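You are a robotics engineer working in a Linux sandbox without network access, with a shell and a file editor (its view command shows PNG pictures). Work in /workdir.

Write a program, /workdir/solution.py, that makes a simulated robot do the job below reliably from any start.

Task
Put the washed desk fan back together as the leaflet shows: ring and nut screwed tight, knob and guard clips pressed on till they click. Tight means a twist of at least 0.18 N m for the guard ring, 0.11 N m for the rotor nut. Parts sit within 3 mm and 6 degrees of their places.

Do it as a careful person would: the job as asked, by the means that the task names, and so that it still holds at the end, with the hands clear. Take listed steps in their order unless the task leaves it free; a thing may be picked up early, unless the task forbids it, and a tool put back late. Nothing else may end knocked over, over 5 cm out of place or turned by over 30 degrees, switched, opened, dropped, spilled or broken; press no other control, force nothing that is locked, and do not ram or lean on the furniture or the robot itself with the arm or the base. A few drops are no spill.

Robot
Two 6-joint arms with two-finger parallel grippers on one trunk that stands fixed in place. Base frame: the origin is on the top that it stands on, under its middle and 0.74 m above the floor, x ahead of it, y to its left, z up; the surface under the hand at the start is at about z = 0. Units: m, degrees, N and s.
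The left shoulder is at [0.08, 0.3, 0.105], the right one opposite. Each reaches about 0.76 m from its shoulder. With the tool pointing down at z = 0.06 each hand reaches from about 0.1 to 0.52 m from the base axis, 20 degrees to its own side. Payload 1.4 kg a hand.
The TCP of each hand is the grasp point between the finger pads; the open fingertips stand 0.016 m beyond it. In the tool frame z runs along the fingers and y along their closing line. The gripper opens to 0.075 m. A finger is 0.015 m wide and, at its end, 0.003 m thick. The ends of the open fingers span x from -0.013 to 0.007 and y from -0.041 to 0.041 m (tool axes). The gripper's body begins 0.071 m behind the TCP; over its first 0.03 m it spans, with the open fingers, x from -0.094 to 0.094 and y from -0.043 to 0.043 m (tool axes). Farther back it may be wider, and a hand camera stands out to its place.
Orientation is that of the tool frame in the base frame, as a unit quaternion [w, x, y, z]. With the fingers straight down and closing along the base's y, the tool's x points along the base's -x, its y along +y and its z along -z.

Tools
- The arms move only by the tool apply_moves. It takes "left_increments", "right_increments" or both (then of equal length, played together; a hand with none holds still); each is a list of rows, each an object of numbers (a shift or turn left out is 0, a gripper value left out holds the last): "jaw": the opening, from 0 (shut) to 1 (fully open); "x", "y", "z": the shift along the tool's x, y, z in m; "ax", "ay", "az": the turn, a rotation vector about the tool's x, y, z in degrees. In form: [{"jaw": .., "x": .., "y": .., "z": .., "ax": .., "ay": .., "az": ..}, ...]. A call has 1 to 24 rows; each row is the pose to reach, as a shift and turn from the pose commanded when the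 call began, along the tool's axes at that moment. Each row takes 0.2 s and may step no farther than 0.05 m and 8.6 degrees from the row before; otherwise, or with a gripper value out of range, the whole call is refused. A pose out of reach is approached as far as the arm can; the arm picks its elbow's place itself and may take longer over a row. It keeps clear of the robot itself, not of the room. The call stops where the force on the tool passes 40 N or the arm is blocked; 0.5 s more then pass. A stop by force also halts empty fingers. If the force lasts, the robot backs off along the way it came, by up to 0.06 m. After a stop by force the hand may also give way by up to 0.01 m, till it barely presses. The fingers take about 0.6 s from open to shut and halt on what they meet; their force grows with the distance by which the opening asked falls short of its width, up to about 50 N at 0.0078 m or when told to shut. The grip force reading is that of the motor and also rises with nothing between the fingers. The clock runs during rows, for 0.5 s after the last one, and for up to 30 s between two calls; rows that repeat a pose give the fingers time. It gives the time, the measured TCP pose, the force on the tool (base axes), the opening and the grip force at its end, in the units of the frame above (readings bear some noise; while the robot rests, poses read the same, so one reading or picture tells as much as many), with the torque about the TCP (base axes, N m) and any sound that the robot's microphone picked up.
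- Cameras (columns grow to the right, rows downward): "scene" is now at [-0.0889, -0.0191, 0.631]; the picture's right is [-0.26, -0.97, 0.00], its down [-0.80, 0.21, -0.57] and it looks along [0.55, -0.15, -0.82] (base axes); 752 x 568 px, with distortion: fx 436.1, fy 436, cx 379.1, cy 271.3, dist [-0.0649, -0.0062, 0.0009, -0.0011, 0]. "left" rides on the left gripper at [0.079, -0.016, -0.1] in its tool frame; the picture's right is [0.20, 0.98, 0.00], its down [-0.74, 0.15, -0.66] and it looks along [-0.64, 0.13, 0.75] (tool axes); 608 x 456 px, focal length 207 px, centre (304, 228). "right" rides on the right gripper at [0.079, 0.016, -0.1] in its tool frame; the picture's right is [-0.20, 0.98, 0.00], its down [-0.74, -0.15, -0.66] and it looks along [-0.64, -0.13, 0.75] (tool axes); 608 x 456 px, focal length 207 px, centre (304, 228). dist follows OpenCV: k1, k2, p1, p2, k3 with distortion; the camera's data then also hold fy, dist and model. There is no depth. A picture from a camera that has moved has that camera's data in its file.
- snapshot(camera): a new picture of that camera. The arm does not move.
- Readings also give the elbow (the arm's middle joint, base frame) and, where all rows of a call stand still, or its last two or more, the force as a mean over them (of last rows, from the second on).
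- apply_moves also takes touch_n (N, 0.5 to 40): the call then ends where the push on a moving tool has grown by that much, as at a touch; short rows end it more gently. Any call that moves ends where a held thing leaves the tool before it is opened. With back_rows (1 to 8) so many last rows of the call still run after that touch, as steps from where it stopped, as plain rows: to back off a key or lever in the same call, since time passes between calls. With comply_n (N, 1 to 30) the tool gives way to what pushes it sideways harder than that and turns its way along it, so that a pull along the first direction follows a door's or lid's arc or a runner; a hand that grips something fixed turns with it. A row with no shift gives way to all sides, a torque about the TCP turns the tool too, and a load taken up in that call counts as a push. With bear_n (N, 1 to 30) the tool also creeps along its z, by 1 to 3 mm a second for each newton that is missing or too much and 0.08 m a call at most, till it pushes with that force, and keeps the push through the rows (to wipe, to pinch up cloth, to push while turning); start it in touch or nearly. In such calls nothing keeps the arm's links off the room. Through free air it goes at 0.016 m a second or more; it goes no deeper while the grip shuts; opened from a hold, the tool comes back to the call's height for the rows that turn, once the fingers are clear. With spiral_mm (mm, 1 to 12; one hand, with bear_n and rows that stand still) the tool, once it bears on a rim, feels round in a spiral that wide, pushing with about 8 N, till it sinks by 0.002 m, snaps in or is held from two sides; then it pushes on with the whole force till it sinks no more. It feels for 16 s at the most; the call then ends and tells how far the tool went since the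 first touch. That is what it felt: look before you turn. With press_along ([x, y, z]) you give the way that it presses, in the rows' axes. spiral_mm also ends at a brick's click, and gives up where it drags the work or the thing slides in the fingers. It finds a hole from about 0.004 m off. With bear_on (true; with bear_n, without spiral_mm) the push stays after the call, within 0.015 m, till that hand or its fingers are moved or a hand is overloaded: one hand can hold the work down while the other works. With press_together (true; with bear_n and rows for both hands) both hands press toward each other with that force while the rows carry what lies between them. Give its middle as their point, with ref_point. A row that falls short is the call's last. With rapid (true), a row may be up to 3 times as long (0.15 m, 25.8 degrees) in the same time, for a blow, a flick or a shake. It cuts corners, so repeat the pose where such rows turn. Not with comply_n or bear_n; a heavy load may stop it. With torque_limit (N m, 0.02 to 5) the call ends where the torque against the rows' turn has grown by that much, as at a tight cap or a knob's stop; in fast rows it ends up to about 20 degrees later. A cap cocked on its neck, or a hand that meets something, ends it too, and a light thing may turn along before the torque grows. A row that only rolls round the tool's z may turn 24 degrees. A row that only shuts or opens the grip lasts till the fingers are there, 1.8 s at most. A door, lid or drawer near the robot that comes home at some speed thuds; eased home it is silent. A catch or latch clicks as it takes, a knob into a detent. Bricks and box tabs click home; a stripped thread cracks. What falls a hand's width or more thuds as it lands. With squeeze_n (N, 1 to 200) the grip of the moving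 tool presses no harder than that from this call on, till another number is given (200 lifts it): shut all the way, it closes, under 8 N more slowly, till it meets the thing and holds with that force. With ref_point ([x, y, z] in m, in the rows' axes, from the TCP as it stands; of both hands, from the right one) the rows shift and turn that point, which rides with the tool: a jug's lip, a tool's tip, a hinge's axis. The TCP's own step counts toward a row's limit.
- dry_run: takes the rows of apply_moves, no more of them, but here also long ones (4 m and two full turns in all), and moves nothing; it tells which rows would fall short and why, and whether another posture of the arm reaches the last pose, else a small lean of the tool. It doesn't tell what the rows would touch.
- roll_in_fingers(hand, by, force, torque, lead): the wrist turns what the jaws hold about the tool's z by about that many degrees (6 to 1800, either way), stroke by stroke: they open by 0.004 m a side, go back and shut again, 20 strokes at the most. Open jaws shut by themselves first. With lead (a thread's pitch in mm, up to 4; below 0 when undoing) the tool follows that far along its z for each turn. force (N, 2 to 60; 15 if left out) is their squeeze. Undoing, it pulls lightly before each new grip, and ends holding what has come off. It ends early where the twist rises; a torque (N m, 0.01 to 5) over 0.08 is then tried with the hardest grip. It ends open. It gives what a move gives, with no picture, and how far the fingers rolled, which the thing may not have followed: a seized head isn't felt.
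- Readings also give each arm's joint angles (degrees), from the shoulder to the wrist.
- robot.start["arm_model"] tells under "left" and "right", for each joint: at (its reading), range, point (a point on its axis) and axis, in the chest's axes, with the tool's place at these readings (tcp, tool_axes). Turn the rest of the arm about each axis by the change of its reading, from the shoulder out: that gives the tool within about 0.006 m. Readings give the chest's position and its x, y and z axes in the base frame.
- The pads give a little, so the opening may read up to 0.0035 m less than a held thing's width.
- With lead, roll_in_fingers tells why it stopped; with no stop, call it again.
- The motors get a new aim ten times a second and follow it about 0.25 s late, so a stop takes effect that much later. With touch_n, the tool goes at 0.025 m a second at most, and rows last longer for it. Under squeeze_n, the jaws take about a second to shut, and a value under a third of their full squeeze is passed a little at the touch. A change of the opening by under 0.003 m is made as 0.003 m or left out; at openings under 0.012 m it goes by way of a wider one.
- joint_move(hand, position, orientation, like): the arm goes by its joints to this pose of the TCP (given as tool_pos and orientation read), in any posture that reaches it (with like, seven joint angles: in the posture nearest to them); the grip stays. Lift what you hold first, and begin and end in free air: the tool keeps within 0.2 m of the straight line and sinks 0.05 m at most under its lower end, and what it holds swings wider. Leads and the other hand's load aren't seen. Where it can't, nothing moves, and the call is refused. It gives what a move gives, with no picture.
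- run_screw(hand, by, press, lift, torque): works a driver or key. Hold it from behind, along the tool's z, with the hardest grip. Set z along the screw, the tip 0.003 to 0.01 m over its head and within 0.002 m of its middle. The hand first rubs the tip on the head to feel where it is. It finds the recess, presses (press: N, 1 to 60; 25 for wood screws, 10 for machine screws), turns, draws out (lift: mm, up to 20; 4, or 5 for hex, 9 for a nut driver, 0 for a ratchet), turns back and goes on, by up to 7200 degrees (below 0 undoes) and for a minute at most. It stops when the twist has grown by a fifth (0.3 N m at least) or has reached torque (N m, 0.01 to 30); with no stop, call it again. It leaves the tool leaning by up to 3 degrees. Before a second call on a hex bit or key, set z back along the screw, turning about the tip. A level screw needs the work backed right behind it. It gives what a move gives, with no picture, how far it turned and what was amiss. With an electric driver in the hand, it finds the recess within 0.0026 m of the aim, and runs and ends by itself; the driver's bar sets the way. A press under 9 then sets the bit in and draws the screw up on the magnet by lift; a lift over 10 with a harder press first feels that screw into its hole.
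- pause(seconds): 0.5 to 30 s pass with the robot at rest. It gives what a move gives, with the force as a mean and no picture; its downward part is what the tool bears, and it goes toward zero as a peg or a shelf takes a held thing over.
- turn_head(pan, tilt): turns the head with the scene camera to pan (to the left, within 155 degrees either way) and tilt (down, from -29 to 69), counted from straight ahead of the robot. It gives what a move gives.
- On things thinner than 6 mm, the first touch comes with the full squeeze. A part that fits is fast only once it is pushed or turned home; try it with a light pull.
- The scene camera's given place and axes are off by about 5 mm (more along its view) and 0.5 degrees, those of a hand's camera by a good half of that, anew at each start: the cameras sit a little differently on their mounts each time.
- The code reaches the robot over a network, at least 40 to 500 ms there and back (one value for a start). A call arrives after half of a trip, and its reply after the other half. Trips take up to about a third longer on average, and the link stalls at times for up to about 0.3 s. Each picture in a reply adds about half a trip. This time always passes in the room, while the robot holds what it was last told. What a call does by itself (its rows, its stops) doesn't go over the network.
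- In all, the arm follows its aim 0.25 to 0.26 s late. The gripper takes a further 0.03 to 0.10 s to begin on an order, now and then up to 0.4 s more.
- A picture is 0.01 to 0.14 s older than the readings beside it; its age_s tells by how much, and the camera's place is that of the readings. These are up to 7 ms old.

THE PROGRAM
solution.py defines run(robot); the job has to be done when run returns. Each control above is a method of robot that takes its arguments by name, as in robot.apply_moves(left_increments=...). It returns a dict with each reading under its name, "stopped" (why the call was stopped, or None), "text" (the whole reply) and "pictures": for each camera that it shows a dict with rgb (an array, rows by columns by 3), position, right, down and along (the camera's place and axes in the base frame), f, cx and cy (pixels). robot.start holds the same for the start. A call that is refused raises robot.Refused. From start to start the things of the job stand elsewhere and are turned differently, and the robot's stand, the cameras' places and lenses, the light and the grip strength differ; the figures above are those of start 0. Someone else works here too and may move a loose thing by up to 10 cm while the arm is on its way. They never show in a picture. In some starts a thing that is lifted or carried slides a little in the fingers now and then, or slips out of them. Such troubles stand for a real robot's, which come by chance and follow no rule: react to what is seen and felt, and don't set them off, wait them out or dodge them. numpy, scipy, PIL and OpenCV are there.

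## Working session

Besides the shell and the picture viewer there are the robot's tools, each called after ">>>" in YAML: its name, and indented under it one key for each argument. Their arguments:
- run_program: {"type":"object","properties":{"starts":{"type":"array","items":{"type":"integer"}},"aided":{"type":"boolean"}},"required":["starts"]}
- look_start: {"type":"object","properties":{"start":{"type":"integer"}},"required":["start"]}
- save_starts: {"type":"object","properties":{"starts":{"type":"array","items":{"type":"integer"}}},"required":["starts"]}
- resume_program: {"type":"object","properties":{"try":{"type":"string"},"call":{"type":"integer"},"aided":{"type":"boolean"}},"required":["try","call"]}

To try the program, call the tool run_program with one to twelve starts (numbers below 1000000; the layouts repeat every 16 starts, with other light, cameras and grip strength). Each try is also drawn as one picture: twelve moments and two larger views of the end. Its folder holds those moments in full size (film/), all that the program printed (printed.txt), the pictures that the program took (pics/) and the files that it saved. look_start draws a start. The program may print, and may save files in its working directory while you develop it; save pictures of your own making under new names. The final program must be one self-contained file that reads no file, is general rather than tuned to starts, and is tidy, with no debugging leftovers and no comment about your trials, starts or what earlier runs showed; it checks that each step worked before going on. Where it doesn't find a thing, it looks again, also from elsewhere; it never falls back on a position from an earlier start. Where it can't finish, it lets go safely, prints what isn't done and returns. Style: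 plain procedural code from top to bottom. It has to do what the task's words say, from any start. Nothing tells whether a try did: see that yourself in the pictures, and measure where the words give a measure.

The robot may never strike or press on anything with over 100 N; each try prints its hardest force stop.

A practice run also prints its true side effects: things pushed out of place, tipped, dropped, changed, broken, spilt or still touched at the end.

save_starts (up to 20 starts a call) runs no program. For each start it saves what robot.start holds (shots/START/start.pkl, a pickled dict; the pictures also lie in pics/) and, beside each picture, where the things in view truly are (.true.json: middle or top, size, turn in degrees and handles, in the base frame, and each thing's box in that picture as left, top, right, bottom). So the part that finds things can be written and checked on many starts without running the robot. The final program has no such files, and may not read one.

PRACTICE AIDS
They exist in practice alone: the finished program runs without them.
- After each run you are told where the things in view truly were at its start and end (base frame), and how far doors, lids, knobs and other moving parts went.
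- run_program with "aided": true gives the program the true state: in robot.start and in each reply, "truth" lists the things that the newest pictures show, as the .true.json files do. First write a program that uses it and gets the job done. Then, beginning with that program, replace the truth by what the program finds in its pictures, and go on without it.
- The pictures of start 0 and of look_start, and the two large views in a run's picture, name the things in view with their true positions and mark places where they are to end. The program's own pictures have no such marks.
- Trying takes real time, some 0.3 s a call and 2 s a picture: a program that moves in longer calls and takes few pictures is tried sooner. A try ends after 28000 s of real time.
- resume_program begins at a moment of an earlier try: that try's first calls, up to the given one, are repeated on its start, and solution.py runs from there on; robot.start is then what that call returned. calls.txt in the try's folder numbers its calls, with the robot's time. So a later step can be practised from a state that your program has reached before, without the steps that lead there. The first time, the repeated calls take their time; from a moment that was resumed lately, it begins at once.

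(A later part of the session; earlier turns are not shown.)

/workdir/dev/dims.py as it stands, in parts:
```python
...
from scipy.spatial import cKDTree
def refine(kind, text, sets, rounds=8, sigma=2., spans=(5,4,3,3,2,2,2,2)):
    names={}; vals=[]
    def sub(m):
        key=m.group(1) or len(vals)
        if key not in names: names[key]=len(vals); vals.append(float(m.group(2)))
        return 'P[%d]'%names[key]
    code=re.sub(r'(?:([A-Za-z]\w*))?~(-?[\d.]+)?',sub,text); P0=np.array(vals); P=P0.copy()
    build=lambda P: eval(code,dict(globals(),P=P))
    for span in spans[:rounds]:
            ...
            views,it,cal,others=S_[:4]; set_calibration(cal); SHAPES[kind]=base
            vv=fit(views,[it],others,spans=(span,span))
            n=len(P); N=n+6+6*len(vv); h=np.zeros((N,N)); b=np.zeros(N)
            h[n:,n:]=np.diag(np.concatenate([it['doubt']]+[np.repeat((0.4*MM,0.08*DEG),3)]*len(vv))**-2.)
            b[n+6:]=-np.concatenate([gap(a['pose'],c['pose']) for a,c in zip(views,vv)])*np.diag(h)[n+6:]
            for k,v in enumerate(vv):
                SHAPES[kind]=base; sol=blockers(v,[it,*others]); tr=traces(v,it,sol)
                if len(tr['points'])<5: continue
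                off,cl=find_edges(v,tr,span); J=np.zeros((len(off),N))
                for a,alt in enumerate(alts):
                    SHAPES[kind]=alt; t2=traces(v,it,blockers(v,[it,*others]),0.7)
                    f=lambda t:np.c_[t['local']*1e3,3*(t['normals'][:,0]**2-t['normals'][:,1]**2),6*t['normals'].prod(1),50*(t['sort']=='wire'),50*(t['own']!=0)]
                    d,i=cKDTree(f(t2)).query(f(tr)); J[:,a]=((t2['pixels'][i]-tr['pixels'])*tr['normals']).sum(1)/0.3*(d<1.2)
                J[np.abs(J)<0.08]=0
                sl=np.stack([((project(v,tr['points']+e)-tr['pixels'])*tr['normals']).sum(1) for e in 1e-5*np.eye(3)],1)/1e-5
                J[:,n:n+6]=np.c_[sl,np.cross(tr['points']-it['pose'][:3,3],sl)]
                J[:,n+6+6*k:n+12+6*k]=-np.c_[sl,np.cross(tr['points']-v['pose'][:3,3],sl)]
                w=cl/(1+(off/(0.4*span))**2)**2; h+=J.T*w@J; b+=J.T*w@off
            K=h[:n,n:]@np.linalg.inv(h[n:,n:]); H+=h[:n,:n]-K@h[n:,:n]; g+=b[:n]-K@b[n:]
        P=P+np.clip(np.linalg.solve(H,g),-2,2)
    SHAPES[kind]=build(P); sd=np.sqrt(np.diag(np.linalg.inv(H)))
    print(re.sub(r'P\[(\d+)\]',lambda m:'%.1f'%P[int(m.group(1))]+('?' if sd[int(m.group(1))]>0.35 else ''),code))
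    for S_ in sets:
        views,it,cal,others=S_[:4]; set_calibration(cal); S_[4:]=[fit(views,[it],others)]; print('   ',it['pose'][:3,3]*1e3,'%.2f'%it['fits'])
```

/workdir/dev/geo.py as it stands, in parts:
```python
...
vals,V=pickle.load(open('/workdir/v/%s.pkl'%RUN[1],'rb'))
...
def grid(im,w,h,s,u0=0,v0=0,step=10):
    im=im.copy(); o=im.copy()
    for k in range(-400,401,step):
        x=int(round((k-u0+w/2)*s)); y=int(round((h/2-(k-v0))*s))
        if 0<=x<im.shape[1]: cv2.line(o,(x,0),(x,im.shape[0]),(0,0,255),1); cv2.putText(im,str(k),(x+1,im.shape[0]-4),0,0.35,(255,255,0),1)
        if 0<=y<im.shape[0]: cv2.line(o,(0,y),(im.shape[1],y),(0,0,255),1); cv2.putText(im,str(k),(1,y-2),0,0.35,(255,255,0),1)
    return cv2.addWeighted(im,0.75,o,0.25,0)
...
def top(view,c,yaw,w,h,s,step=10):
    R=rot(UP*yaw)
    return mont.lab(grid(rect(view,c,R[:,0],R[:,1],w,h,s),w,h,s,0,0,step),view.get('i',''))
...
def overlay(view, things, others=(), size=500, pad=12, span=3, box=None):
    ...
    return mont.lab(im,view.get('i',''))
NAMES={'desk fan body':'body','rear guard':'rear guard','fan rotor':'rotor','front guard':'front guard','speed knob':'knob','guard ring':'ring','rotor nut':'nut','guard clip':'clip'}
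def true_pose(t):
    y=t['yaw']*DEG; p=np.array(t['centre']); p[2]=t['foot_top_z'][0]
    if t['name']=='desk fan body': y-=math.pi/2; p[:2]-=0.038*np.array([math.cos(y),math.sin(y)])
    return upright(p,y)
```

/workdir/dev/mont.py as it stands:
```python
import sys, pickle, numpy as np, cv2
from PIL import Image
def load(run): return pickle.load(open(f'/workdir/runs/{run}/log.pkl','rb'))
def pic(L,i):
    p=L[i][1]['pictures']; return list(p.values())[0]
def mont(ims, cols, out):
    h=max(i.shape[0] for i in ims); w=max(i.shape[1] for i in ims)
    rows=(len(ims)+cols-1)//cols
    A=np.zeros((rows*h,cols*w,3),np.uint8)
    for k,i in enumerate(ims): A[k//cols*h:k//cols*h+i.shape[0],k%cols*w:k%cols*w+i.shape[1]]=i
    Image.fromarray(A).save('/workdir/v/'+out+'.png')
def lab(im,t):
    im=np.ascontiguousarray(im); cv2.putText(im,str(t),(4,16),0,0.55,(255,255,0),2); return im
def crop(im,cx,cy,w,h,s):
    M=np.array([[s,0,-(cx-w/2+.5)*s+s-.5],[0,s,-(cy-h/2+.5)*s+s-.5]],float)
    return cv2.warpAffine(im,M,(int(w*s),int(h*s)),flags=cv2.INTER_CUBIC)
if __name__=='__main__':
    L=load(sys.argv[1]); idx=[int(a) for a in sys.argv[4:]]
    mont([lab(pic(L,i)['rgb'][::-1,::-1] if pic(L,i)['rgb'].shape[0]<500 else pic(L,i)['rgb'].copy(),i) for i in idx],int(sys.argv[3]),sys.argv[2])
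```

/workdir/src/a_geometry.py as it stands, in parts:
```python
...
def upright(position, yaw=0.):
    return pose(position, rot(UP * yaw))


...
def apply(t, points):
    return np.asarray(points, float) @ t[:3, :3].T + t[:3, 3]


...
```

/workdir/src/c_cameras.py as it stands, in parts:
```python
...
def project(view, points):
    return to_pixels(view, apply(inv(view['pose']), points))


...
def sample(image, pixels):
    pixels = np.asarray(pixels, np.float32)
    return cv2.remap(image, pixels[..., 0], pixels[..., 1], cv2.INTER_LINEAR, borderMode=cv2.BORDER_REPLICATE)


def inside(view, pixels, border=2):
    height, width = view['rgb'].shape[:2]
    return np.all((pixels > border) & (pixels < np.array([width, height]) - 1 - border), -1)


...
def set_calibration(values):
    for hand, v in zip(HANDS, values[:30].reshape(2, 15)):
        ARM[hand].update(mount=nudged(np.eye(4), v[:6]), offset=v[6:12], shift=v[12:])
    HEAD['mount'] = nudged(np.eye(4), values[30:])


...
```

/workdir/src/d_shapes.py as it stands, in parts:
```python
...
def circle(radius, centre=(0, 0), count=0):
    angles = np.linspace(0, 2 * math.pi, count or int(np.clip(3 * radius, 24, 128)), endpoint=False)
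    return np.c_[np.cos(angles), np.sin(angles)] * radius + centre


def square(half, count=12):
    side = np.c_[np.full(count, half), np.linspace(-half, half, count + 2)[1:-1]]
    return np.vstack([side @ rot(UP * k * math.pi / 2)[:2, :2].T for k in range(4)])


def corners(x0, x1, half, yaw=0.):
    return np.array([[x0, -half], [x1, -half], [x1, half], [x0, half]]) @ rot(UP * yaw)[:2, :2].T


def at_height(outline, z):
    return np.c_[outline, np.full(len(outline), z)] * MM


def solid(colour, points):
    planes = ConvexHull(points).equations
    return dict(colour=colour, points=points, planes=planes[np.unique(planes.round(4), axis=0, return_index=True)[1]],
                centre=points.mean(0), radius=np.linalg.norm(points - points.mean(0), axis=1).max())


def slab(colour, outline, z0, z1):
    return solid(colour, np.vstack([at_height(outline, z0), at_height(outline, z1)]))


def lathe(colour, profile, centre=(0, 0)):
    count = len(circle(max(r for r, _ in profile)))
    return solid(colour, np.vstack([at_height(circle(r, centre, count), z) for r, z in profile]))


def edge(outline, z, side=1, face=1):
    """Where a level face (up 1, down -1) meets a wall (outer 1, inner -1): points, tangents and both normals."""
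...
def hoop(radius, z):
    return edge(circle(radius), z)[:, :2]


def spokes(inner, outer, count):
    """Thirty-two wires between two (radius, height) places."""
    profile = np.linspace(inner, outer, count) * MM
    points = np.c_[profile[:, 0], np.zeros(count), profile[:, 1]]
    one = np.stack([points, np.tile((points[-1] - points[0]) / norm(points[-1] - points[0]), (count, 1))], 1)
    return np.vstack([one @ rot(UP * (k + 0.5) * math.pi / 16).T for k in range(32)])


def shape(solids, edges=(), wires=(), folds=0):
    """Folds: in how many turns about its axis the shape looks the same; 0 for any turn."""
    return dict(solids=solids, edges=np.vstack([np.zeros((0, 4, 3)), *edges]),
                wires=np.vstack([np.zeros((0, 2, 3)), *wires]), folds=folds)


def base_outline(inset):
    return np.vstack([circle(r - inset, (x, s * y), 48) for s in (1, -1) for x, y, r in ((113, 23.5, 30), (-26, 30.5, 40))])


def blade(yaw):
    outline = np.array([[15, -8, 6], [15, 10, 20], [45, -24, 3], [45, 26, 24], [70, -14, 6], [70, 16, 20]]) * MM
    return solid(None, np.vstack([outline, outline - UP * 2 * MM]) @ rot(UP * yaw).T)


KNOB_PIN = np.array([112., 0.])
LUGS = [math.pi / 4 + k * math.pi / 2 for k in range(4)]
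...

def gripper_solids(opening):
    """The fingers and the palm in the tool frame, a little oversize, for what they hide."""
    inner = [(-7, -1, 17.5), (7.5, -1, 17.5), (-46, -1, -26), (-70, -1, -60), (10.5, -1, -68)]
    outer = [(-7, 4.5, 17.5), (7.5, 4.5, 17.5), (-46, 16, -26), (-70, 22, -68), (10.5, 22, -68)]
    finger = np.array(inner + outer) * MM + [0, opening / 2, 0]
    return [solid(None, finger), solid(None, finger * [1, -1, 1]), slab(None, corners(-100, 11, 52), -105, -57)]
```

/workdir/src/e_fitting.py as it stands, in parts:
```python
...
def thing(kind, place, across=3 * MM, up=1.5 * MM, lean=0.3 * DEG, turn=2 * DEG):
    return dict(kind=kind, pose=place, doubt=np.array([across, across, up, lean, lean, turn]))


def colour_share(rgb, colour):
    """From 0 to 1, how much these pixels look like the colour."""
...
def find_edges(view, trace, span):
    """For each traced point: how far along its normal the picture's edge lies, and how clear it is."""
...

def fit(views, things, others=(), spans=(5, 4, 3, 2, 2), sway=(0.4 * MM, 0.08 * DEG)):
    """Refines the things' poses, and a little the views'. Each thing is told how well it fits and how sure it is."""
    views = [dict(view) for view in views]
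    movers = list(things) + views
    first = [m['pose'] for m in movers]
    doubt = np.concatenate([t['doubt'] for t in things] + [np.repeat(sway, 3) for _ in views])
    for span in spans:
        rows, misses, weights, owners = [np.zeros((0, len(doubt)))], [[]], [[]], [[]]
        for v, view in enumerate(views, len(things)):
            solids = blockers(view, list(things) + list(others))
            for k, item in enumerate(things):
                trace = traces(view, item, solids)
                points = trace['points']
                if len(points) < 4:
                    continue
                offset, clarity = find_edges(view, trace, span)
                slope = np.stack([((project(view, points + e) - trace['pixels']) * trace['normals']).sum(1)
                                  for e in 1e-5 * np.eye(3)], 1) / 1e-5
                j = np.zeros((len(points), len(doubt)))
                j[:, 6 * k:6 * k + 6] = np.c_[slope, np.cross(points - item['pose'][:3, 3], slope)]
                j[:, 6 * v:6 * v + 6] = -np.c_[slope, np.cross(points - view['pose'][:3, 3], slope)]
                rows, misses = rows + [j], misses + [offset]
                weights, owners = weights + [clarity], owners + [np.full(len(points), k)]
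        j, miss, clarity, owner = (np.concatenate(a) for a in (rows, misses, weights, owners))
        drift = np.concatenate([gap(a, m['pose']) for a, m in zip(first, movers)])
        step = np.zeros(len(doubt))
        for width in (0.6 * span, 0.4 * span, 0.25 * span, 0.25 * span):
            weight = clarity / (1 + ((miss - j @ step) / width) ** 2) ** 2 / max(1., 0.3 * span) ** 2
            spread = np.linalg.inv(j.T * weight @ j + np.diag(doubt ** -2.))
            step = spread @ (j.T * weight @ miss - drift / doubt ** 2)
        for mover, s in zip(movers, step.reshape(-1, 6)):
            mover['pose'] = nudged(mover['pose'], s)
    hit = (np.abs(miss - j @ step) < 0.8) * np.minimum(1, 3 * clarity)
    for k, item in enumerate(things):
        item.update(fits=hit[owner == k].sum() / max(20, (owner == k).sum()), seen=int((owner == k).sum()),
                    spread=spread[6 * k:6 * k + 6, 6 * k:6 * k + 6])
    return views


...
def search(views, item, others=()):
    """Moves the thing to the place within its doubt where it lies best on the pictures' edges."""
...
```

View /workdir/v/a.png

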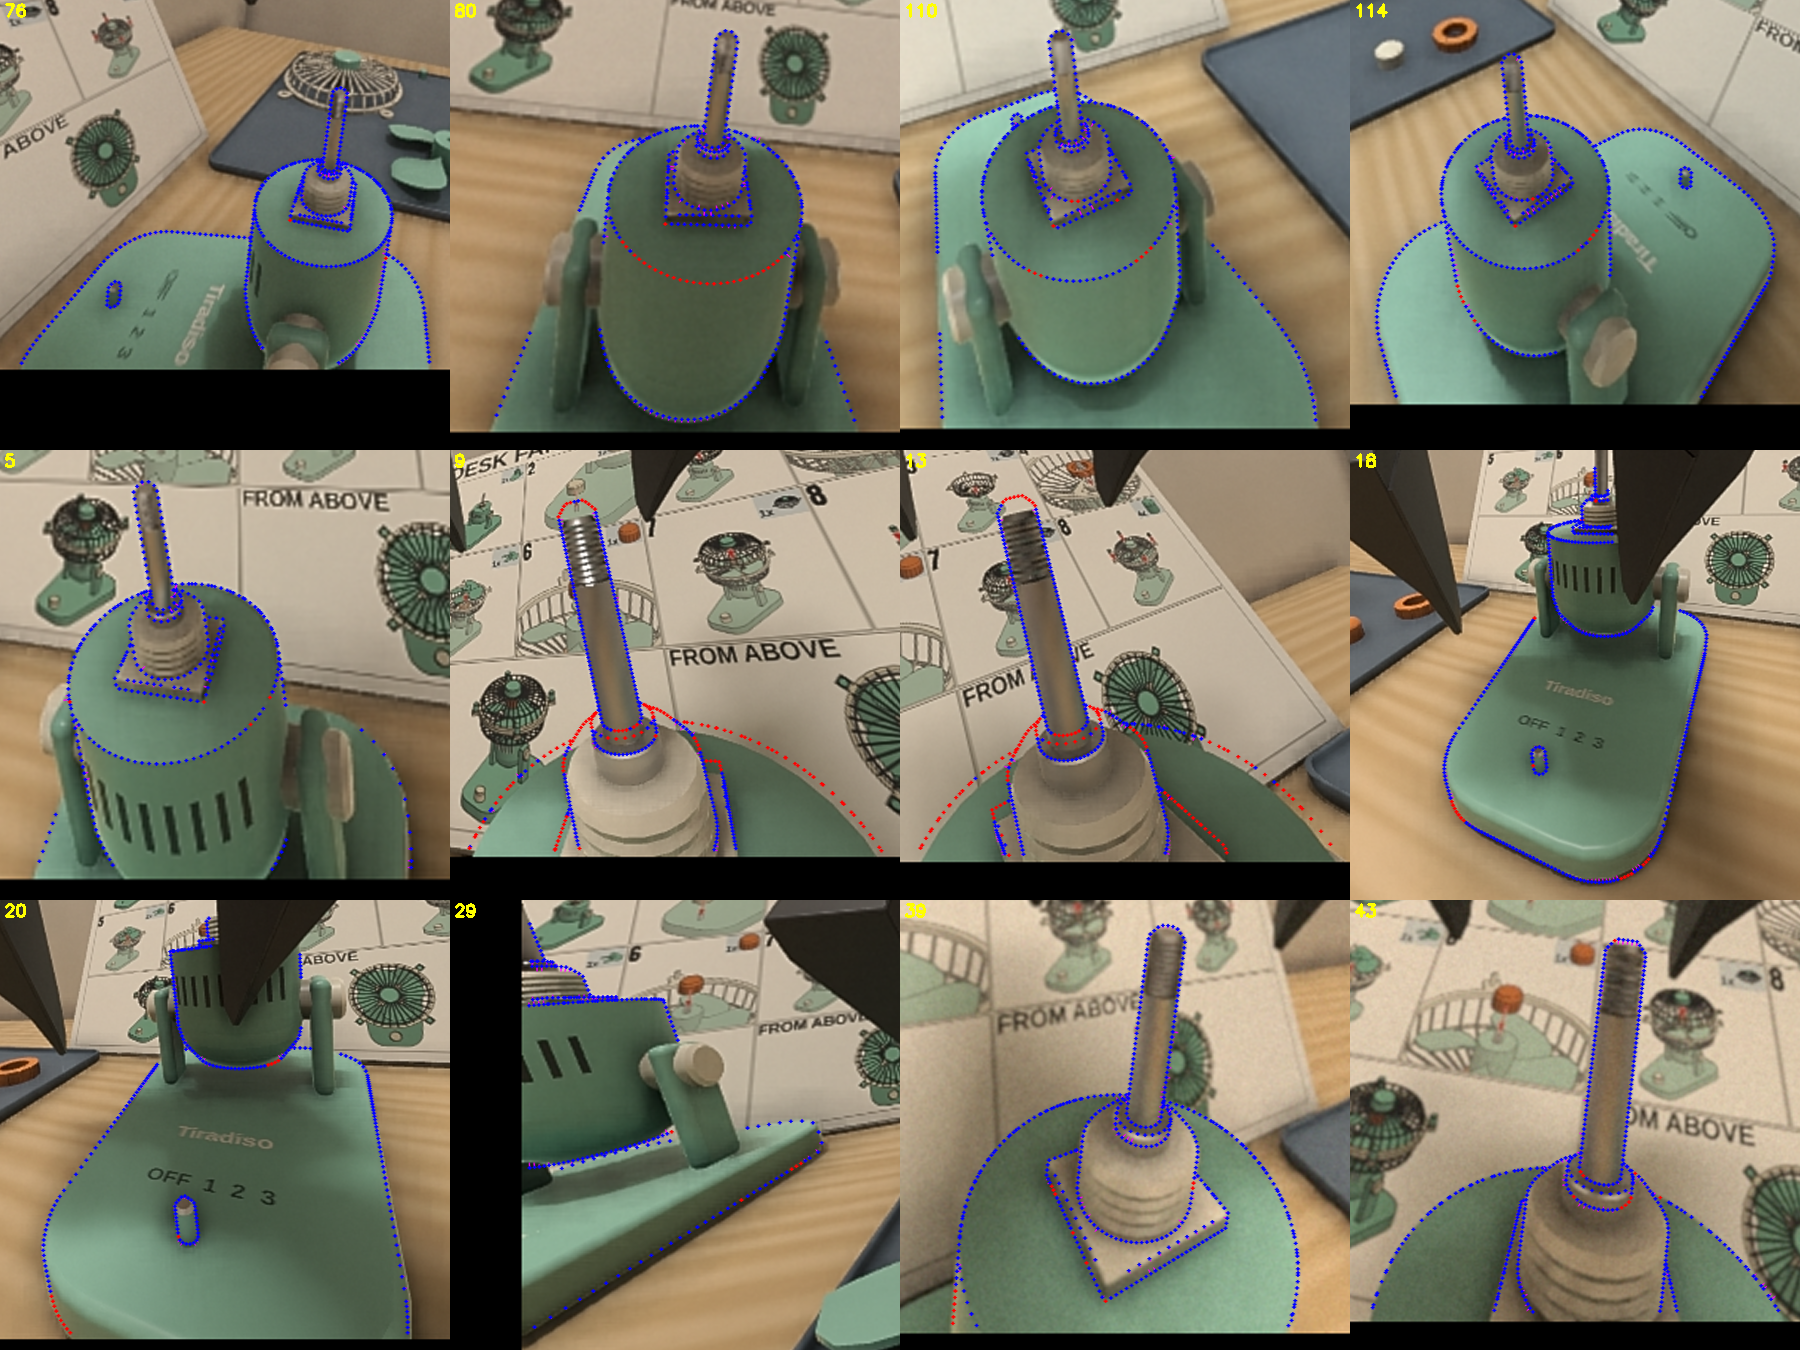

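```bash
cd /workdir && python - <<'EOF'
import re
s=open('src/e_fitting.py').read()
s=s.replace("def fit(views, things, others=(), spans=(5, 4, 3, 2, 2), sway=(0.4 * MM, 0.08 * DEG)):","def fit(views, things, others=(), spans=(3, 2.2, 1.5, 1, 0.7), sway=(0.4 * MM, 0.08 * DEG)):")
s=s.replace("""                offset, clarity = find_edges(view, trace, span)
""","""                pixels = round(np.clip(span * MM * np.median(trace['scale']), 2 + (span > 2), 12))
                offset, clarity = find_edges(view, trace, pixels)
""")
s=s.replace("rows, misses = rows + [j], misses + [offset]","rows, misses = rows + [j / pixels], misses + [offset / pixels]")
s=s.replace("""        for width in (0.6 * span, 0.4 * span, 0.25 * span, 0.25 * span):
            weight = clarity / (1 + ((miss - j @ step) / width) ** 2) ** 2 / max(1., 0.3 * span) ** 2
""","""        for width in (0.6, 0.4, 0.3, 0.3):
            weight = 5 * clarity / (1 + ((miss - j @ step) / width) ** 2) ** 2
""")
s=s.replace("(np.abs(miss - j @ step) < 0.8)","(np.abs(miss - j @ step) < 0.4)")
open('src/e_fitting.py','w').write(s)
s=open('dev/dims.py').read()
s=s.replace("spans=(5,4,3,3,2,2,2,2)","spans=(3,2,2,1.5,1,1,.7,.7)").replace("off,cl=find_edges(v,tr,span);","px=round(np.clip(span*MM*np.median(tr['scale']),2,12)); off,cl=find_edges(v,tr,px);").replace("w=cl/(1+(off/(0.4*span))**2)**2;","w=4*cl/px**2/(1+(off/(0.4*px))**2)**2;")
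open('dev/dims.py','w').write(s)
s=open('src/d_shapes.py').read()
s=s.replace("((113, 23.5, 30), (-26, 30.5, 40))","((106, 21, 32), (-32.5, 33, 37.5))")
a=s.index("KNOB_PIN ="); b=s.index("def gripper_solids")
s=s[:a]+'''KNOB_PIN = np.array([112.5, 0.])
LUGS = [math.pi / 4 + k * math.pi / 2 for k in range(4)]
PINS = [101 * np.array([math.cos(a), math.sin(a)]) for a in LUGS]
SHAPES = {
    'body': shape(
        [solid('green', np.vstack([at_height(base_outline(i), z) for i, z in ((0, 3), (0, 16), (1.2, 18.8), (4, 20))])),
         lathe('green', [(25, 37), (33.6, 49), (36, 59), (36, 104)]),
         *[slab(None, corners(-13, 13, 5) + (0, y), 20, 82) for y in (-45, 45)],
         *[slab(None, corners(-12, 12, 12) + (0, y), 57, 82) for y in (-46, 46)],
         slab('cream', corners(-15, 15, 15), 104, 107), lathe('cream', [(13, 107), (13, 119), (11, 120.5)]),
         lathe('steel', [(6.5, 120.5), (6.5, 125.5)]), lathe('steel', [(4, 125.5), (4, 167), (3, 168)]),
         lathe('steel', [(3, 20), (3, 29.5), (1.5, 31.5)], KNOB_PIN)],
        [edge(circle(36), 104), edge(square(15), 107), edge(circle(6.5), 125.5)], folds=1),
    'knob': shape([lathe('cream', [(13.1, 0), (13.1, 14.1), (10.5, 16)])], [edge(circle(13.1), 14.1)]),
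    'rear guard': shape(
        [part for a, pin in zip(LUGS, PINS) for part in
         (slab('cream', corners(89, 109, 7.8, a), 42, 47), lathe('cream', [(3, 47), (3, 59.8), (1.6, 61.3)], pin))],
        [edge(square(28, 16), 3), edge(square(15.2), 3, -1), edge(square(15.2), 0, -1, -1),
         edge(circle(91), 47), edge(circle(84.5), 47, -1), edge(circle(91), 41, 1, -1), edge(circle(84.5), 41, -1, -1)],
        [spokes((42, 4.9), (77, 12.7), 6), spokes((81, 15), (84.4, 34), 4), hoop(81, 11.5)], folds=4),
    'ring': shape([lathe('orange', [(21.7, 0), (21.7, 12)])], [edge(circle(21.8), 12), edge(circle(13.1), 12, -1)]),
    'rotor': shape([lathe('green', [(18, 0), (18, 30)]), *[blade(a) for a in LUGS]],
                   [edge(circle(18), 30), edge(circle(4.1), 30, -1)], folds=4),
    'nut': shape([lathe('orange', [(14, 0), (14, 14.5), (12, 17.7), (5.3, 20)])], [edge(circle(14), 14.5)]),
    'front guard': shape(
        [lathe('green', [(22, 32), (22, 44.5), (20.2, 46.5)]), *[lathe('cream', [(8.6, 0), (8.6, 3)], pin) for pin in PINS]],
        [edge(circle(22), 44.5), edge(circle(90.8), 4.5), edge(circle(90.8), 0, 1, -1),
         *[edge(circle(3.4, pin), 3, -1) for pin in PINS]],
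        [spokes((32, 29.8), (77, 22.5), 7), spokes((86.9, 9.6), (82.6, 16.6), 2), hoop(79.8, 22.4)], folds=4),
    'clip': shape([lathe('green', [(7.1, 0), (7.1, 13.5), (5, 15)])], [edge(circle(7.1), 13.5)]),
}


'''+s[b:]
open('src/d_shapes.py','w').write(s)
EOF
sed -i 's/p\[:2\]-=0.038/p[:2]-=0.034/' dev/geo.py
cat > /tmp/t.py <<'EOF'
exec(open('/workdir/dev/geo.py').read()); exec(open('/workdir/dev/dims.py').read())
c4,V4=vals,V; c9,V9=pickle.load(open('/workdir/v/geo9.pkl','rb')); R=pickle.load(open('/workdir/v/fit9.pkl','rb'))
def s9(k,z): it,vv=R[k]; it['pose'][2,3]=z; it['doubt']=np.array([3e-3,3e-3,3e-3,.01,.01,.03]); return [[V9[v['i']] for v in vv],it,c9,[]]
def s4(k,ids,p,yaw):
    set_calibration(c4); it=thing(k,upright(p,yaw*DEG),1*MM,1*MM); vs=[V4[i] for i in ids]; search(vs,it); it['doubt']=np.array([3e-3,3e-3,3e-3,.01,.01,.03]); return [vs,it,c4,[]]
def outline(i,a,b,c,d,e,f): return np.vstack([circle(r-i,(x,s*y),48) for s in (1,-1) for x,y,r in ((a,b,c),(d,e,f))])
sets=[s9('body',-0.0025),s4('body',(5,7,9,11,13,15,18),(0.4516,-0.0505,-0.0045),180),s4('body',(20,27,29,37,39,41,43,45,47,50),(0.4626,-0.0440,-0.0045),180.5)]
refine('body',"""shape([solid('green', np.vstack([at_height(outline(i,a~106,b~21,c~32,d~-32.5,e~33,f~37.5), z) for i, z in ((0, ~3), (0, h~16), (1.2, h~+2.8), (4, h~+4))])),
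 lathe('green', [(~25, ~37), (~33.6, 49), (m~36, 59), (m~, t~104)]),
 *[slab(None, corners(-13, 13, 5) + (0, y), 20, 82) for y in (-45, 45)], *[slab(None, corners(-12, 12, 12) + (0, y), 57, 82) for y in (-46, 46)],
 slab('cream', corners(-q~15, q~, q~), t~, u~107), lathe('cream', [(w~13, u~), (w~, ~119), (~11, v~120.5)]),
 lathe('steel', [(s~6.5, v~), (s~, y~125.5)]), lathe('steel', [(r~4, y~), (r~, ~167), (~3, 168)]),
 lathe('steel', [(p~3, h~+4), (p~, ~30), (~2, ~31.5)], (~112,0))],
 [edge(circle(m~), t~), edge(square(q~), u~), edge(circle(s~), y~)], folds=1)""",sets,spans=(2,2,1.5,1,1,.7,.7,.7))
ims=[]
for S in sets: set_calibration(S[2]); ims+=[overlay(v,[S[1]],size=450) for v in S[4][::2]]
mont.mont(ims[4:12],4,'a')
refine('front guard',"""shape([lathe('green', [(r~22, ~32), (r~, t~44.5), (~20.2, ~46.5)]), *[lathe('cream', [(e~8.5, b~0), (e~, h~3)], p~101*np.array([math.cos(a),math.sin(a)])) for a in LUGS]],
 [edge(circle(r~), t~), edge(circle(o~90.8), ~4.5), edge(circle(o~), 0, 1, -1),edge(circle(~84.5), 4.5,-1), *[edge(circle(~3.4, p~*np.array([math.cos(a),math.sin(a)])), h~, -1) for a in LUGS]],
 [spokes((32, ~29.8), (77, ~22.5), 7), spokes((~86.9, 9.6), (~82.6, 16.6), 2), hoop(~79.8, ~22.4)], folds=4)""",sets:=[s9('front guard',0.002),s4('front guard',(27,29,31,33),(0.442,-0.430,0.002),-90)])
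ims=[]
for S in sets: set_calibration(S[2]); ims+=[overlay(v,[S[1]],size=900) for v in S[4][1::2][-1:]]
set_calibration(c4); ims+=[overlay(sets[1][4][1],[sets[1][1]],size=900)]
it=s4('rear guard',(59,62,65),(0.3685,0.380,0.0035),-179); vv=fit(it[0],[it[1]]); ims+=[overlay(vv[2],[it[1]],size=900)]
mont.mont(ims,2,'b')
EOF
time python /tmp/t.py
```

```text
shape([solid('green', np.vstack([at_height(outline(i,104.1,19.8,33.7,-33.8,34.0,36.6), z) for i, z in ((0, 3.9), (0, 15.9), (1.2, 15.9+2.8), (4, 15.9+4))])),
 lathe('green', [(22.5?, 37.1), (33.6, 49), (36.0, 59), (36.0, 104.8)]),
 *[slab(None, corners(-13, 13, 5) + (0, y), 20, 82) for y in (-45, 45)], *[slab(None, corners(-12, 12, 12) + (0, y), 57, 82) for y in (-46, 46)],
 slab('cream', corners(-14.9, 14.9, 14.9), 104.8, 108.5), lathe('cream', [(13.0, 108.5), (13.0, 119.2), (12.0, 120.9)]),
 lathe('steel', [(6.3, 120.9), (6.3, 126.2)]), lathe('steel', [(3.9, 126.2), (3.9, 166.5), (2.7, 168)]),
 lathe('steel', [(3.0, 15.9+4), (3.0, 29.9), (1.6?, 31.1?)], (112.6,0))],
 [edge(circle(36.0), 104.8), edge(square(14.9), 108.5), edge(circle(6.3), 126.2)], folds=1)
    [388.19 -81.46  -3.18] 0.86
    [450.1  -50.31  -4.58] 0.84
    [462.3  -44.03  -4.69] 0.74
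shape([lathe('green', [(22.1, 32.1), (22.1, 44.6), (20.3?, 46.6)]), *[lathe('cream', [(8.7, 2.4), (8.7, 2.7)], 101.0*np.array([math.cos(a),math.sin(a)])) for a in LUGS]],
 [edge(circle(22.1), 44.6), edge(circle(91.0), 4.6), edge(circle(91.0), 0, 1, -1),edge(circle(84.5), 4.5,-1), *[edge(circle(3.2, 101.0*np.array([math.cos(a),math.sin(a)])), 2.7, -1) for a in LUGS]],
 [spokes((32, 29.9), (77, 22.5), 7), spokes((87.5, 9.6), (82.8, 16.6), 2), hoop(80.0, 22.4)], folds=4)
    [ 440.03 -445.35    1.18] 0.89
    [ 442.65 -430.21    2.26] 0.83
real	0m45.227s
user	1m18.990s
sys	0m0.687s
```

View /workdir/v/b.png

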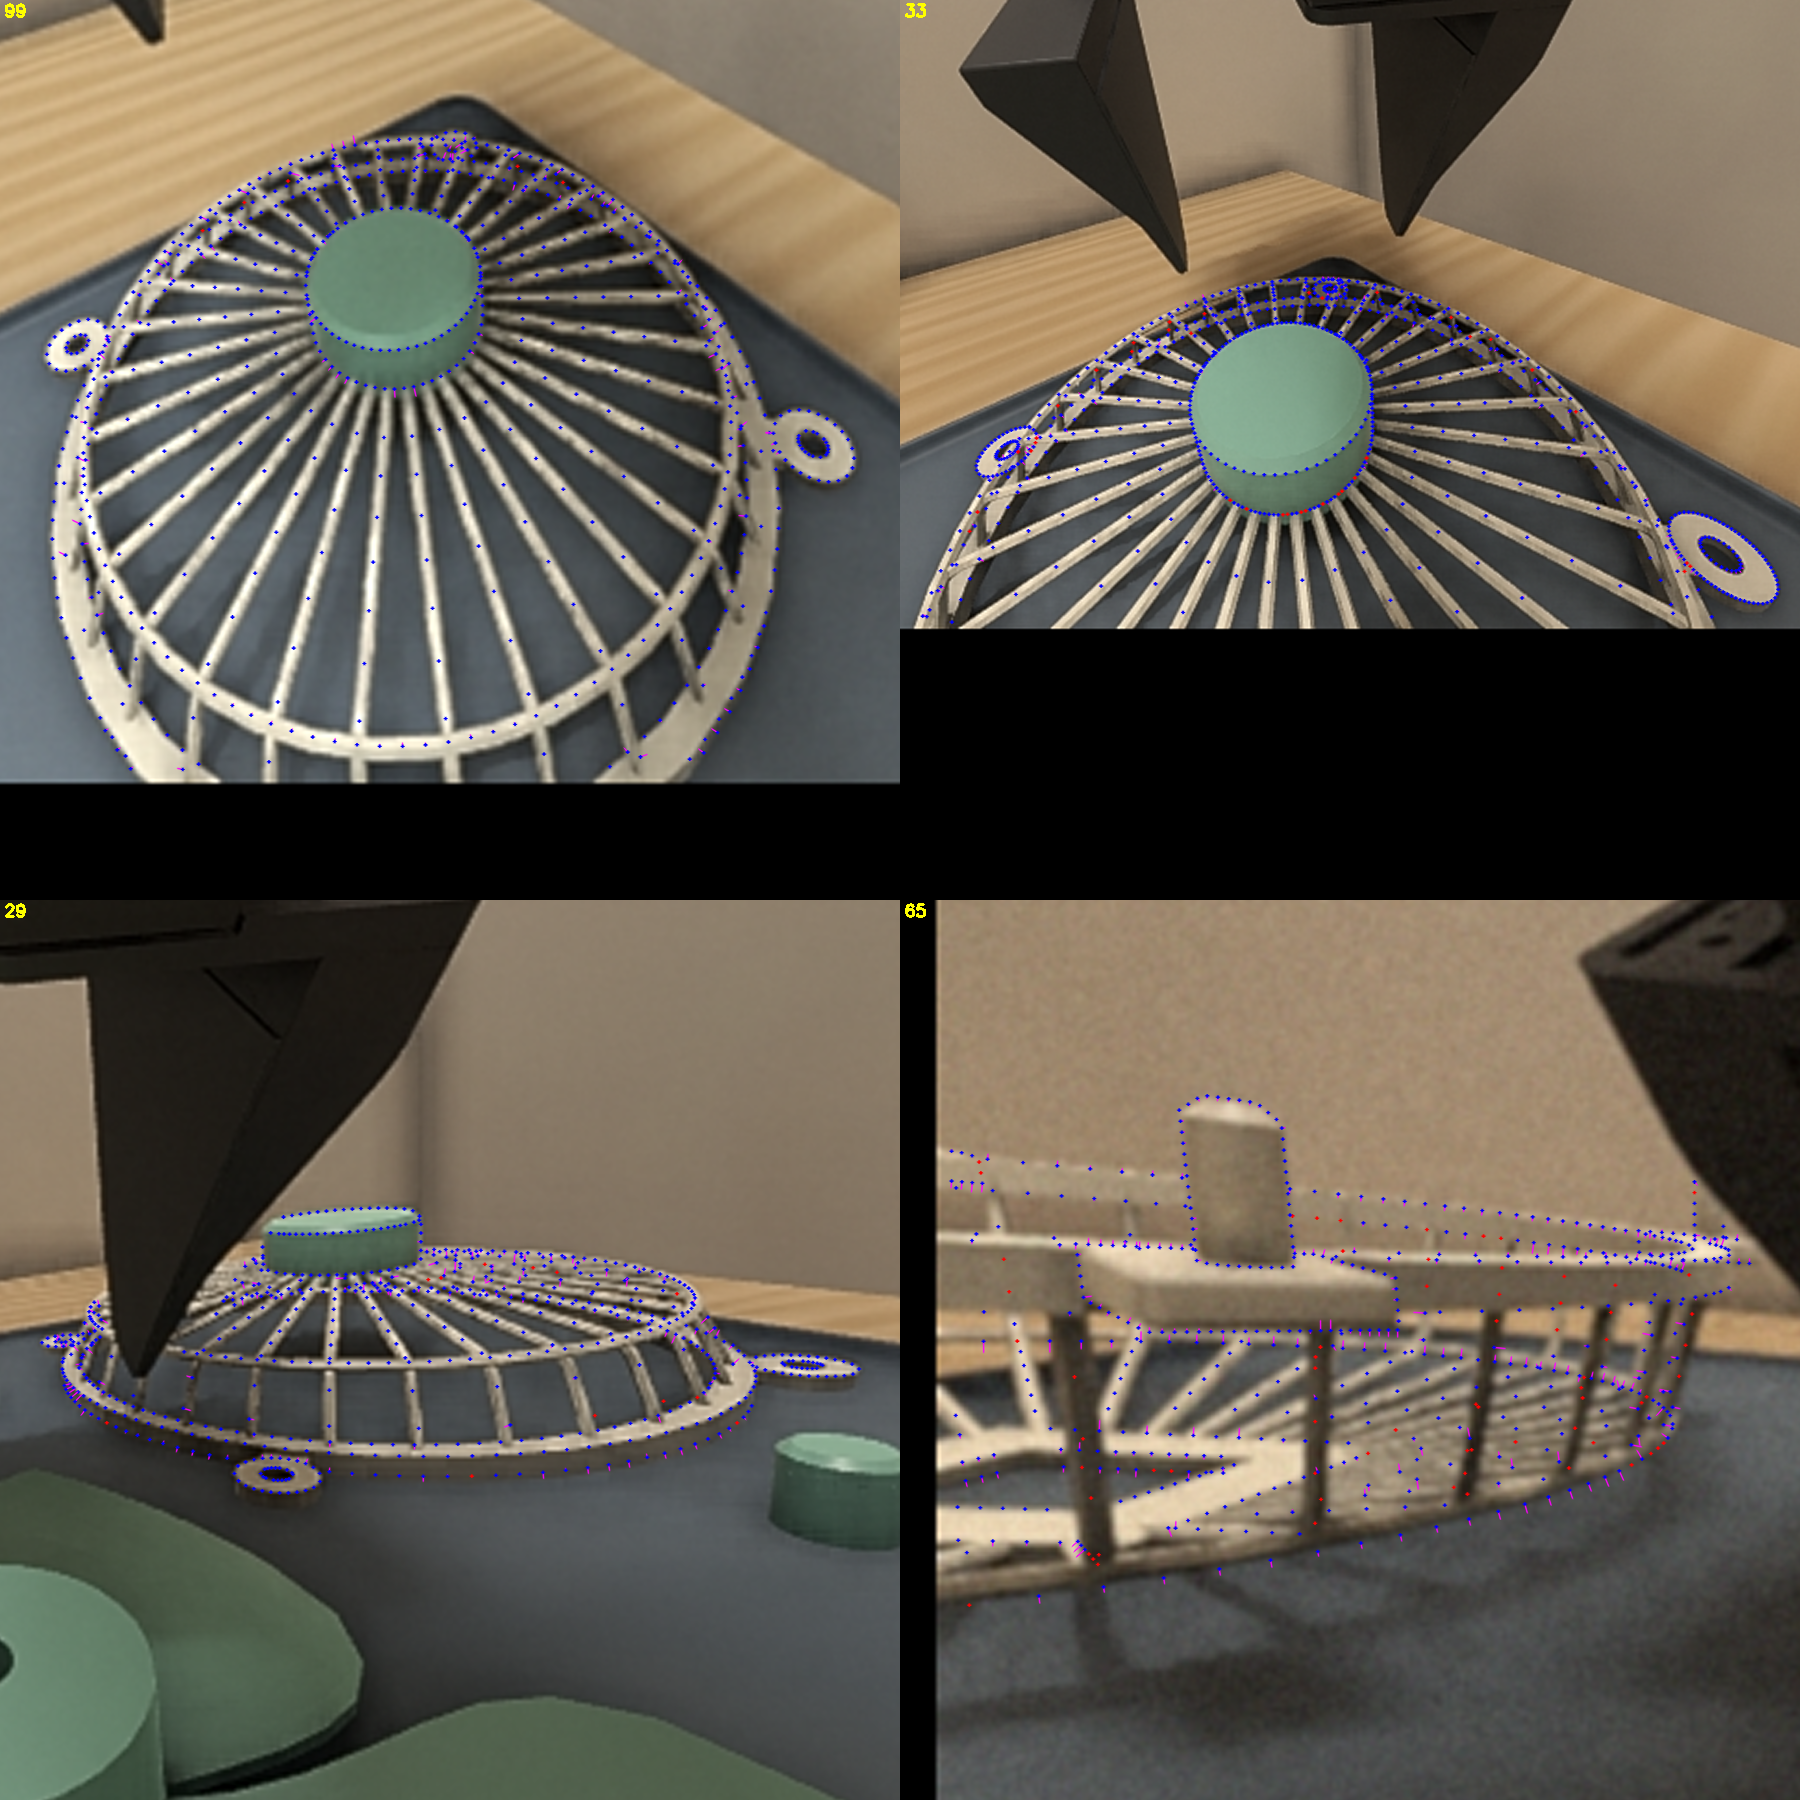

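```bash
cd /workdir && python - <<'EOF'
s=open('src/d_shapes.py').read()
s=s.replace("((106, 21, 32), (-32.5, 33, 37.5))","((104.3, 20, 33.5), (-33.7, 34, 36.6))")
a=s.index("SHAPES = {"); b=s.index("def gripper_solids")
s=s[:a]+'''SHAPES = {
    'body': shape(
        [solid('green', np.vstack([at_height(base_outline(i), z) for i, z in ((0, 4), (0, 16), (1.2, 18.8), (4, 20))])),
         lathe('green', [(23, 37), (33.6, 49), (36, 59), (36, 105)]),
         *[slab(None, corners(-13, 13, 5) + (0, y), 20, 82) for y in (-45, 45)],
         *[slab(None, corners(-12, 12, 12) + (0, y), 57, 82) for y in (-46, 46)],
         slab('cream', corners(-15, 15, 15), 105, 108.7), lathe('cream', [(13, 108.7), (13, 119.3), (12, 121)]),
         lathe('steel', [(6.3, 121), (6.3, 126.2)]), lathe('steel', [(3.9, 126.2), (3.9, 166.6), (2.7, 168)]),
         lathe('steel', [(3, 20), (3, 30), (1.6, 31.3)], KNOB_PIN)],
        [edge(circle(36), 105), edge(square(15), 108.7), edge(circle(6.3), 126.2)], folds=1),
    'knob': shape([lathe('cream', [(13.1, 0), (13.1, 14.1), (10.5, 16)])], [edge(circle(13.1), 14.1)]),
    'rear guard': shape(
        [part for a, pin in zip(LUGS, PINS) for part in
         (slab('cream', corners(89, 109, 7.8, a), 43, 48), lathe('cream', [(3, 48), (3, 60.6), (1.6, 62)], pin))],
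        [edge(square(28, 16), 4), edge(square(15.2), 4, -1), edge(square(15.2), 0, -1, -1),
         edge(circle(91), 48), edge(circle(84.5), 48, -1), edge(circle(91), 42, 1, -1), edge(circle(84.5), 42, -1, -1)],
        [spokes((42, 5.9), (77, 13.7), 6), spokes((81, 16), (84.4, 35), 4), hoop(81, 12.5)], folds=4),
    'ring': shape([lathe('orange', [(21.7, 0), (21.7, 12)])], [edge(circle(21.8), 12), edge(circle(13.1), 12, -1)]),
    'rotor': shape([lathe('green', [(18, 0), (18, 30)]), *[blade(a) for a in LUGS]],
                   [edge(circle(18), 30), edge(circle(4.1), 30, -1)], folds=4),
    'nut': shape([lathe('orange', [(14, 0), (14, 14.5), (12, 17.7), (5.3, 20)])], [edge(circle(14), 14.5)]),
    'front guard': shape(
        [lathe('green', [(22, 33), (22, 46), (20.3, 48)]), *[lathe(None, [(8.6, 0), (8.6, 4)], pin) for pin in PINS]],
        [edge(circle(22), 46), edge(circle(91), 6), edge(circle(84.5), 6, -1), edge(circle(91), 0, 1, -1),
         *[edge(circle(r, pin), 4, side) for pin in PINS for r, side in ((8.7, 1), (3.2, -1))]],
        [spokes((32, 31.3), (77, 23.9), 7), spokes((87.5, 11), (82.8, 18), 2), hoop(80, 23.8)], folds=4),
    'clip': shape([lathe('green', [(7.1, 0), (7.1, 13.5), (5, 15)])], [edge(circle(7.1), 13.5)]),
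}


'''+s[b:]
open('src/d_shapes.py','w').write(s)
EOF
cat > /tmp/t.py <<'EOF'
RUN=('009_start15','geo9'); exec(open('/workdir/dev/geo.py').read())
c=np.array([0.28973,-0.29714,0.00282]); yaw=-53*DEG
# space carving with the green masks, using the four-fold symmetry
x,y,z=np.meshgrid(np.arange(-76,76,1.),np.arange(76,-76,-1.),np.arange(0,31,1.),indexing='xy')
Pl=np.stack([x,y,z],-1)*MM; occ=np.ones(x.shape,bool)
c4,V4=pickle.load(open('/workdir/v/geo4.pkl','rb'))
for v,cc,yy in [(V[i],c,yaw) for i in (85,87,89,91,76)]+[(V4[i],np.array([0.29924,-0.27795,0.00202]),-55*DEG) for i in (27,29)]:
    m=cv2.dilate(np.float32((colour_share(cv2.blur(v['rgb'],(3,3)),'green')>0.3)|(v['rgb'].max(2)<45)&(np.arange(456)[:,None]>190)),np.ones((2,2)))
    for k in range(4):
        px=project(v,apply(upright(cc,yy+k*np.pi/2),Pl)); s=sample(m,px.reshape(152,-1,2)).reshape(x.shape)
        occ&=(s>0.5)|~inside(v,px)
hi=np.where(occ,z,0).max(2); lo=np.where(occ,z,99).min(2)
ims=[grid(cv2.resize(cv2.applyColorMap(np.uint8(np.clip(a,0,31)*8),cv2.COLORMAP_JET)[...,::-1]*np.uint8(occ.any(2))[...,None],None,fx=4,fy=4,interpolation=0),152,152,4) for a in (hi,lo)]
ims+=[top(V[87],c+[0,0,0.014],yaw,152,152,4)]
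mont.mont(ims,3,'a')
for r in (20,24,30,45,60):
    print(r,[(a,int(lo[int(76-r*np.sin(a*DEG)),int(76+r*np.cos(a*DEG))]),int(hi[int(76-r*np.sin(a*DEG)),int(76+r*np.cos(a*DEG))])) for a in range(0,90,8)])
EOF
python /tmp/t.py
```

```text
20 [(0, 0, 24), (8, 0, 30), (16, 2, 30), (24, 6, 29), (32, 7, 30), (40, 10, 30), (48, 14, 29), (56, 99, 0), (64, 2, 29), (72, 0, 7), (80, 0, 25), (88, 0, 24)]
24 [(0, 0, 16), (8, 0, 20), (16, 5, 30), (24, 11, 30), (32, 17, 19), (40, 99, 0), (48, 99, 0), (56, 99, 0), (64, 2, 4), (72, 0, 8), (80, 0, 12), (88, 0, 16)]
30 [(0, 0, 20), (8, 0, 25), (16, 1, 28), (24, 4, 30), (32, 13, 30), (40, 99, 0), (48, 99, 0), (56, 99, 0), (64, 3, 4), (72, 0, 10), (80, 0, 15), (88, 0, 19)]
45 [(0, 0, 19), (8, 0, 21), (16, 0, 24), (24, 0, 26), (32, 3, 29), (40, 9, 24), (48, 99, 0), (56, 99, 0), (64, 1, 6), (72, 0, 13), (80, 0, 16), (88, 0, 18)]
60 [(0, 0, 11), (8, 0, 14), (16, 0, 17), (24, 0, 21), (32, 0, 24), (40, 14, 22), (48, 99, 0), (56, 99, 0), (64, 99, 0), (72, 5, 5), (80, 0, 9), (88, 0, 10)]
```

View /workdir/v/a.png

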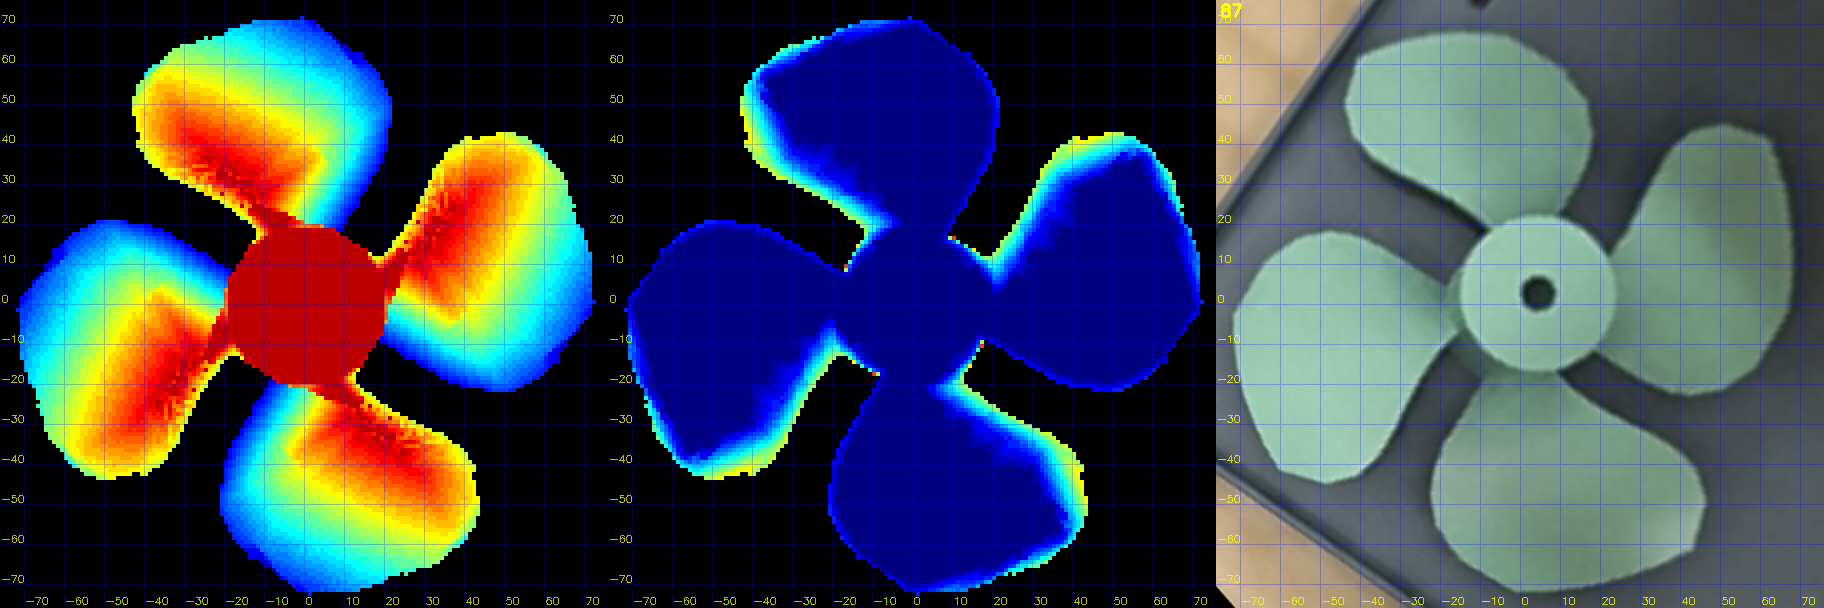

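```bash
cd /workdir && cat > /tmp/t.py <<'EOF'
exec(open('/workdir/dev/geo.py').read()); exec(open('/workdir/dev/dims.py').read())
c4,V4=vals,V; c9,V9=pickle.load(open('/workdir/v/geo9.pkl','rb'))
def S(V,c,ids,p,yaw): return [[V[i] for i in ids],thing('rotor',upright(p,yaw*DEG),1*MM,1*MM,turn=0.5*DEG),c,[]]
def bl(o,yaw):
    o=np.array(o,float)*MM; return solid('green',np.vstack([o,o-UP*1.5*MM])@rot(UP*yaw).T)
sets=[S(V9,c9,(85,87,89,91),(0.28973,-0.29714,0.00282),-53),S(V4,c4,(27,29),(0.29924,-0.27795,0.00202),-55)]
refine('rotor',"""shape([lathe('green', [(18, 0), (18, 30)]),*[bl([(16,~-8,~4),(~32,~-17,~3),(46,~-21,~3),(~58,~-17,~4),(~70,-3,~6),(~69,18,~12),(~60,~38,~17),(50,~43,~20),(~38,~41,~22),(~30,~31,~22),(16,~8,~18)],k*math.pi/2) for k in range(4)]],[edge(circle(18), 30), edge(circle(4.1), 30, -1)],folds=4)""",sets)
ims=[]
for S in sets: set_calibration(S[2]); ims+=[overlay(v,[S[1]],size=500) for v in S[4]]
mont.mont(ims,3,'a')
EOF
time python /tmp/t.py
```

```text
shape([lathe('green', [(18, 0), (18, 30)]),*[bl([(16,-6.6,4.7),(34.1?,-18.4?,4.4),(46,-22.7,4.5),(59.3,-19.4,4.7),(72.7,-3,4.0),(71.2,18,10.4),(62.0,39.1,18.1),(50,43.2,17.9),(40.7?,40.5,19.4),(32.0?,30.0?,19.3?),(16,4.4,18.2)],k*math.pi/2) for k in range(4)]],[edge(circle(18), 30), edge(circle(4.1), 30, -1)],folds=4)
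    [ 290.15 -297.41    2.94] 0.84
    [ 298.49 -277.91    2.72] 0.79
real	0m5.909s
user	0m9.324s
sys	0m0.148s
```

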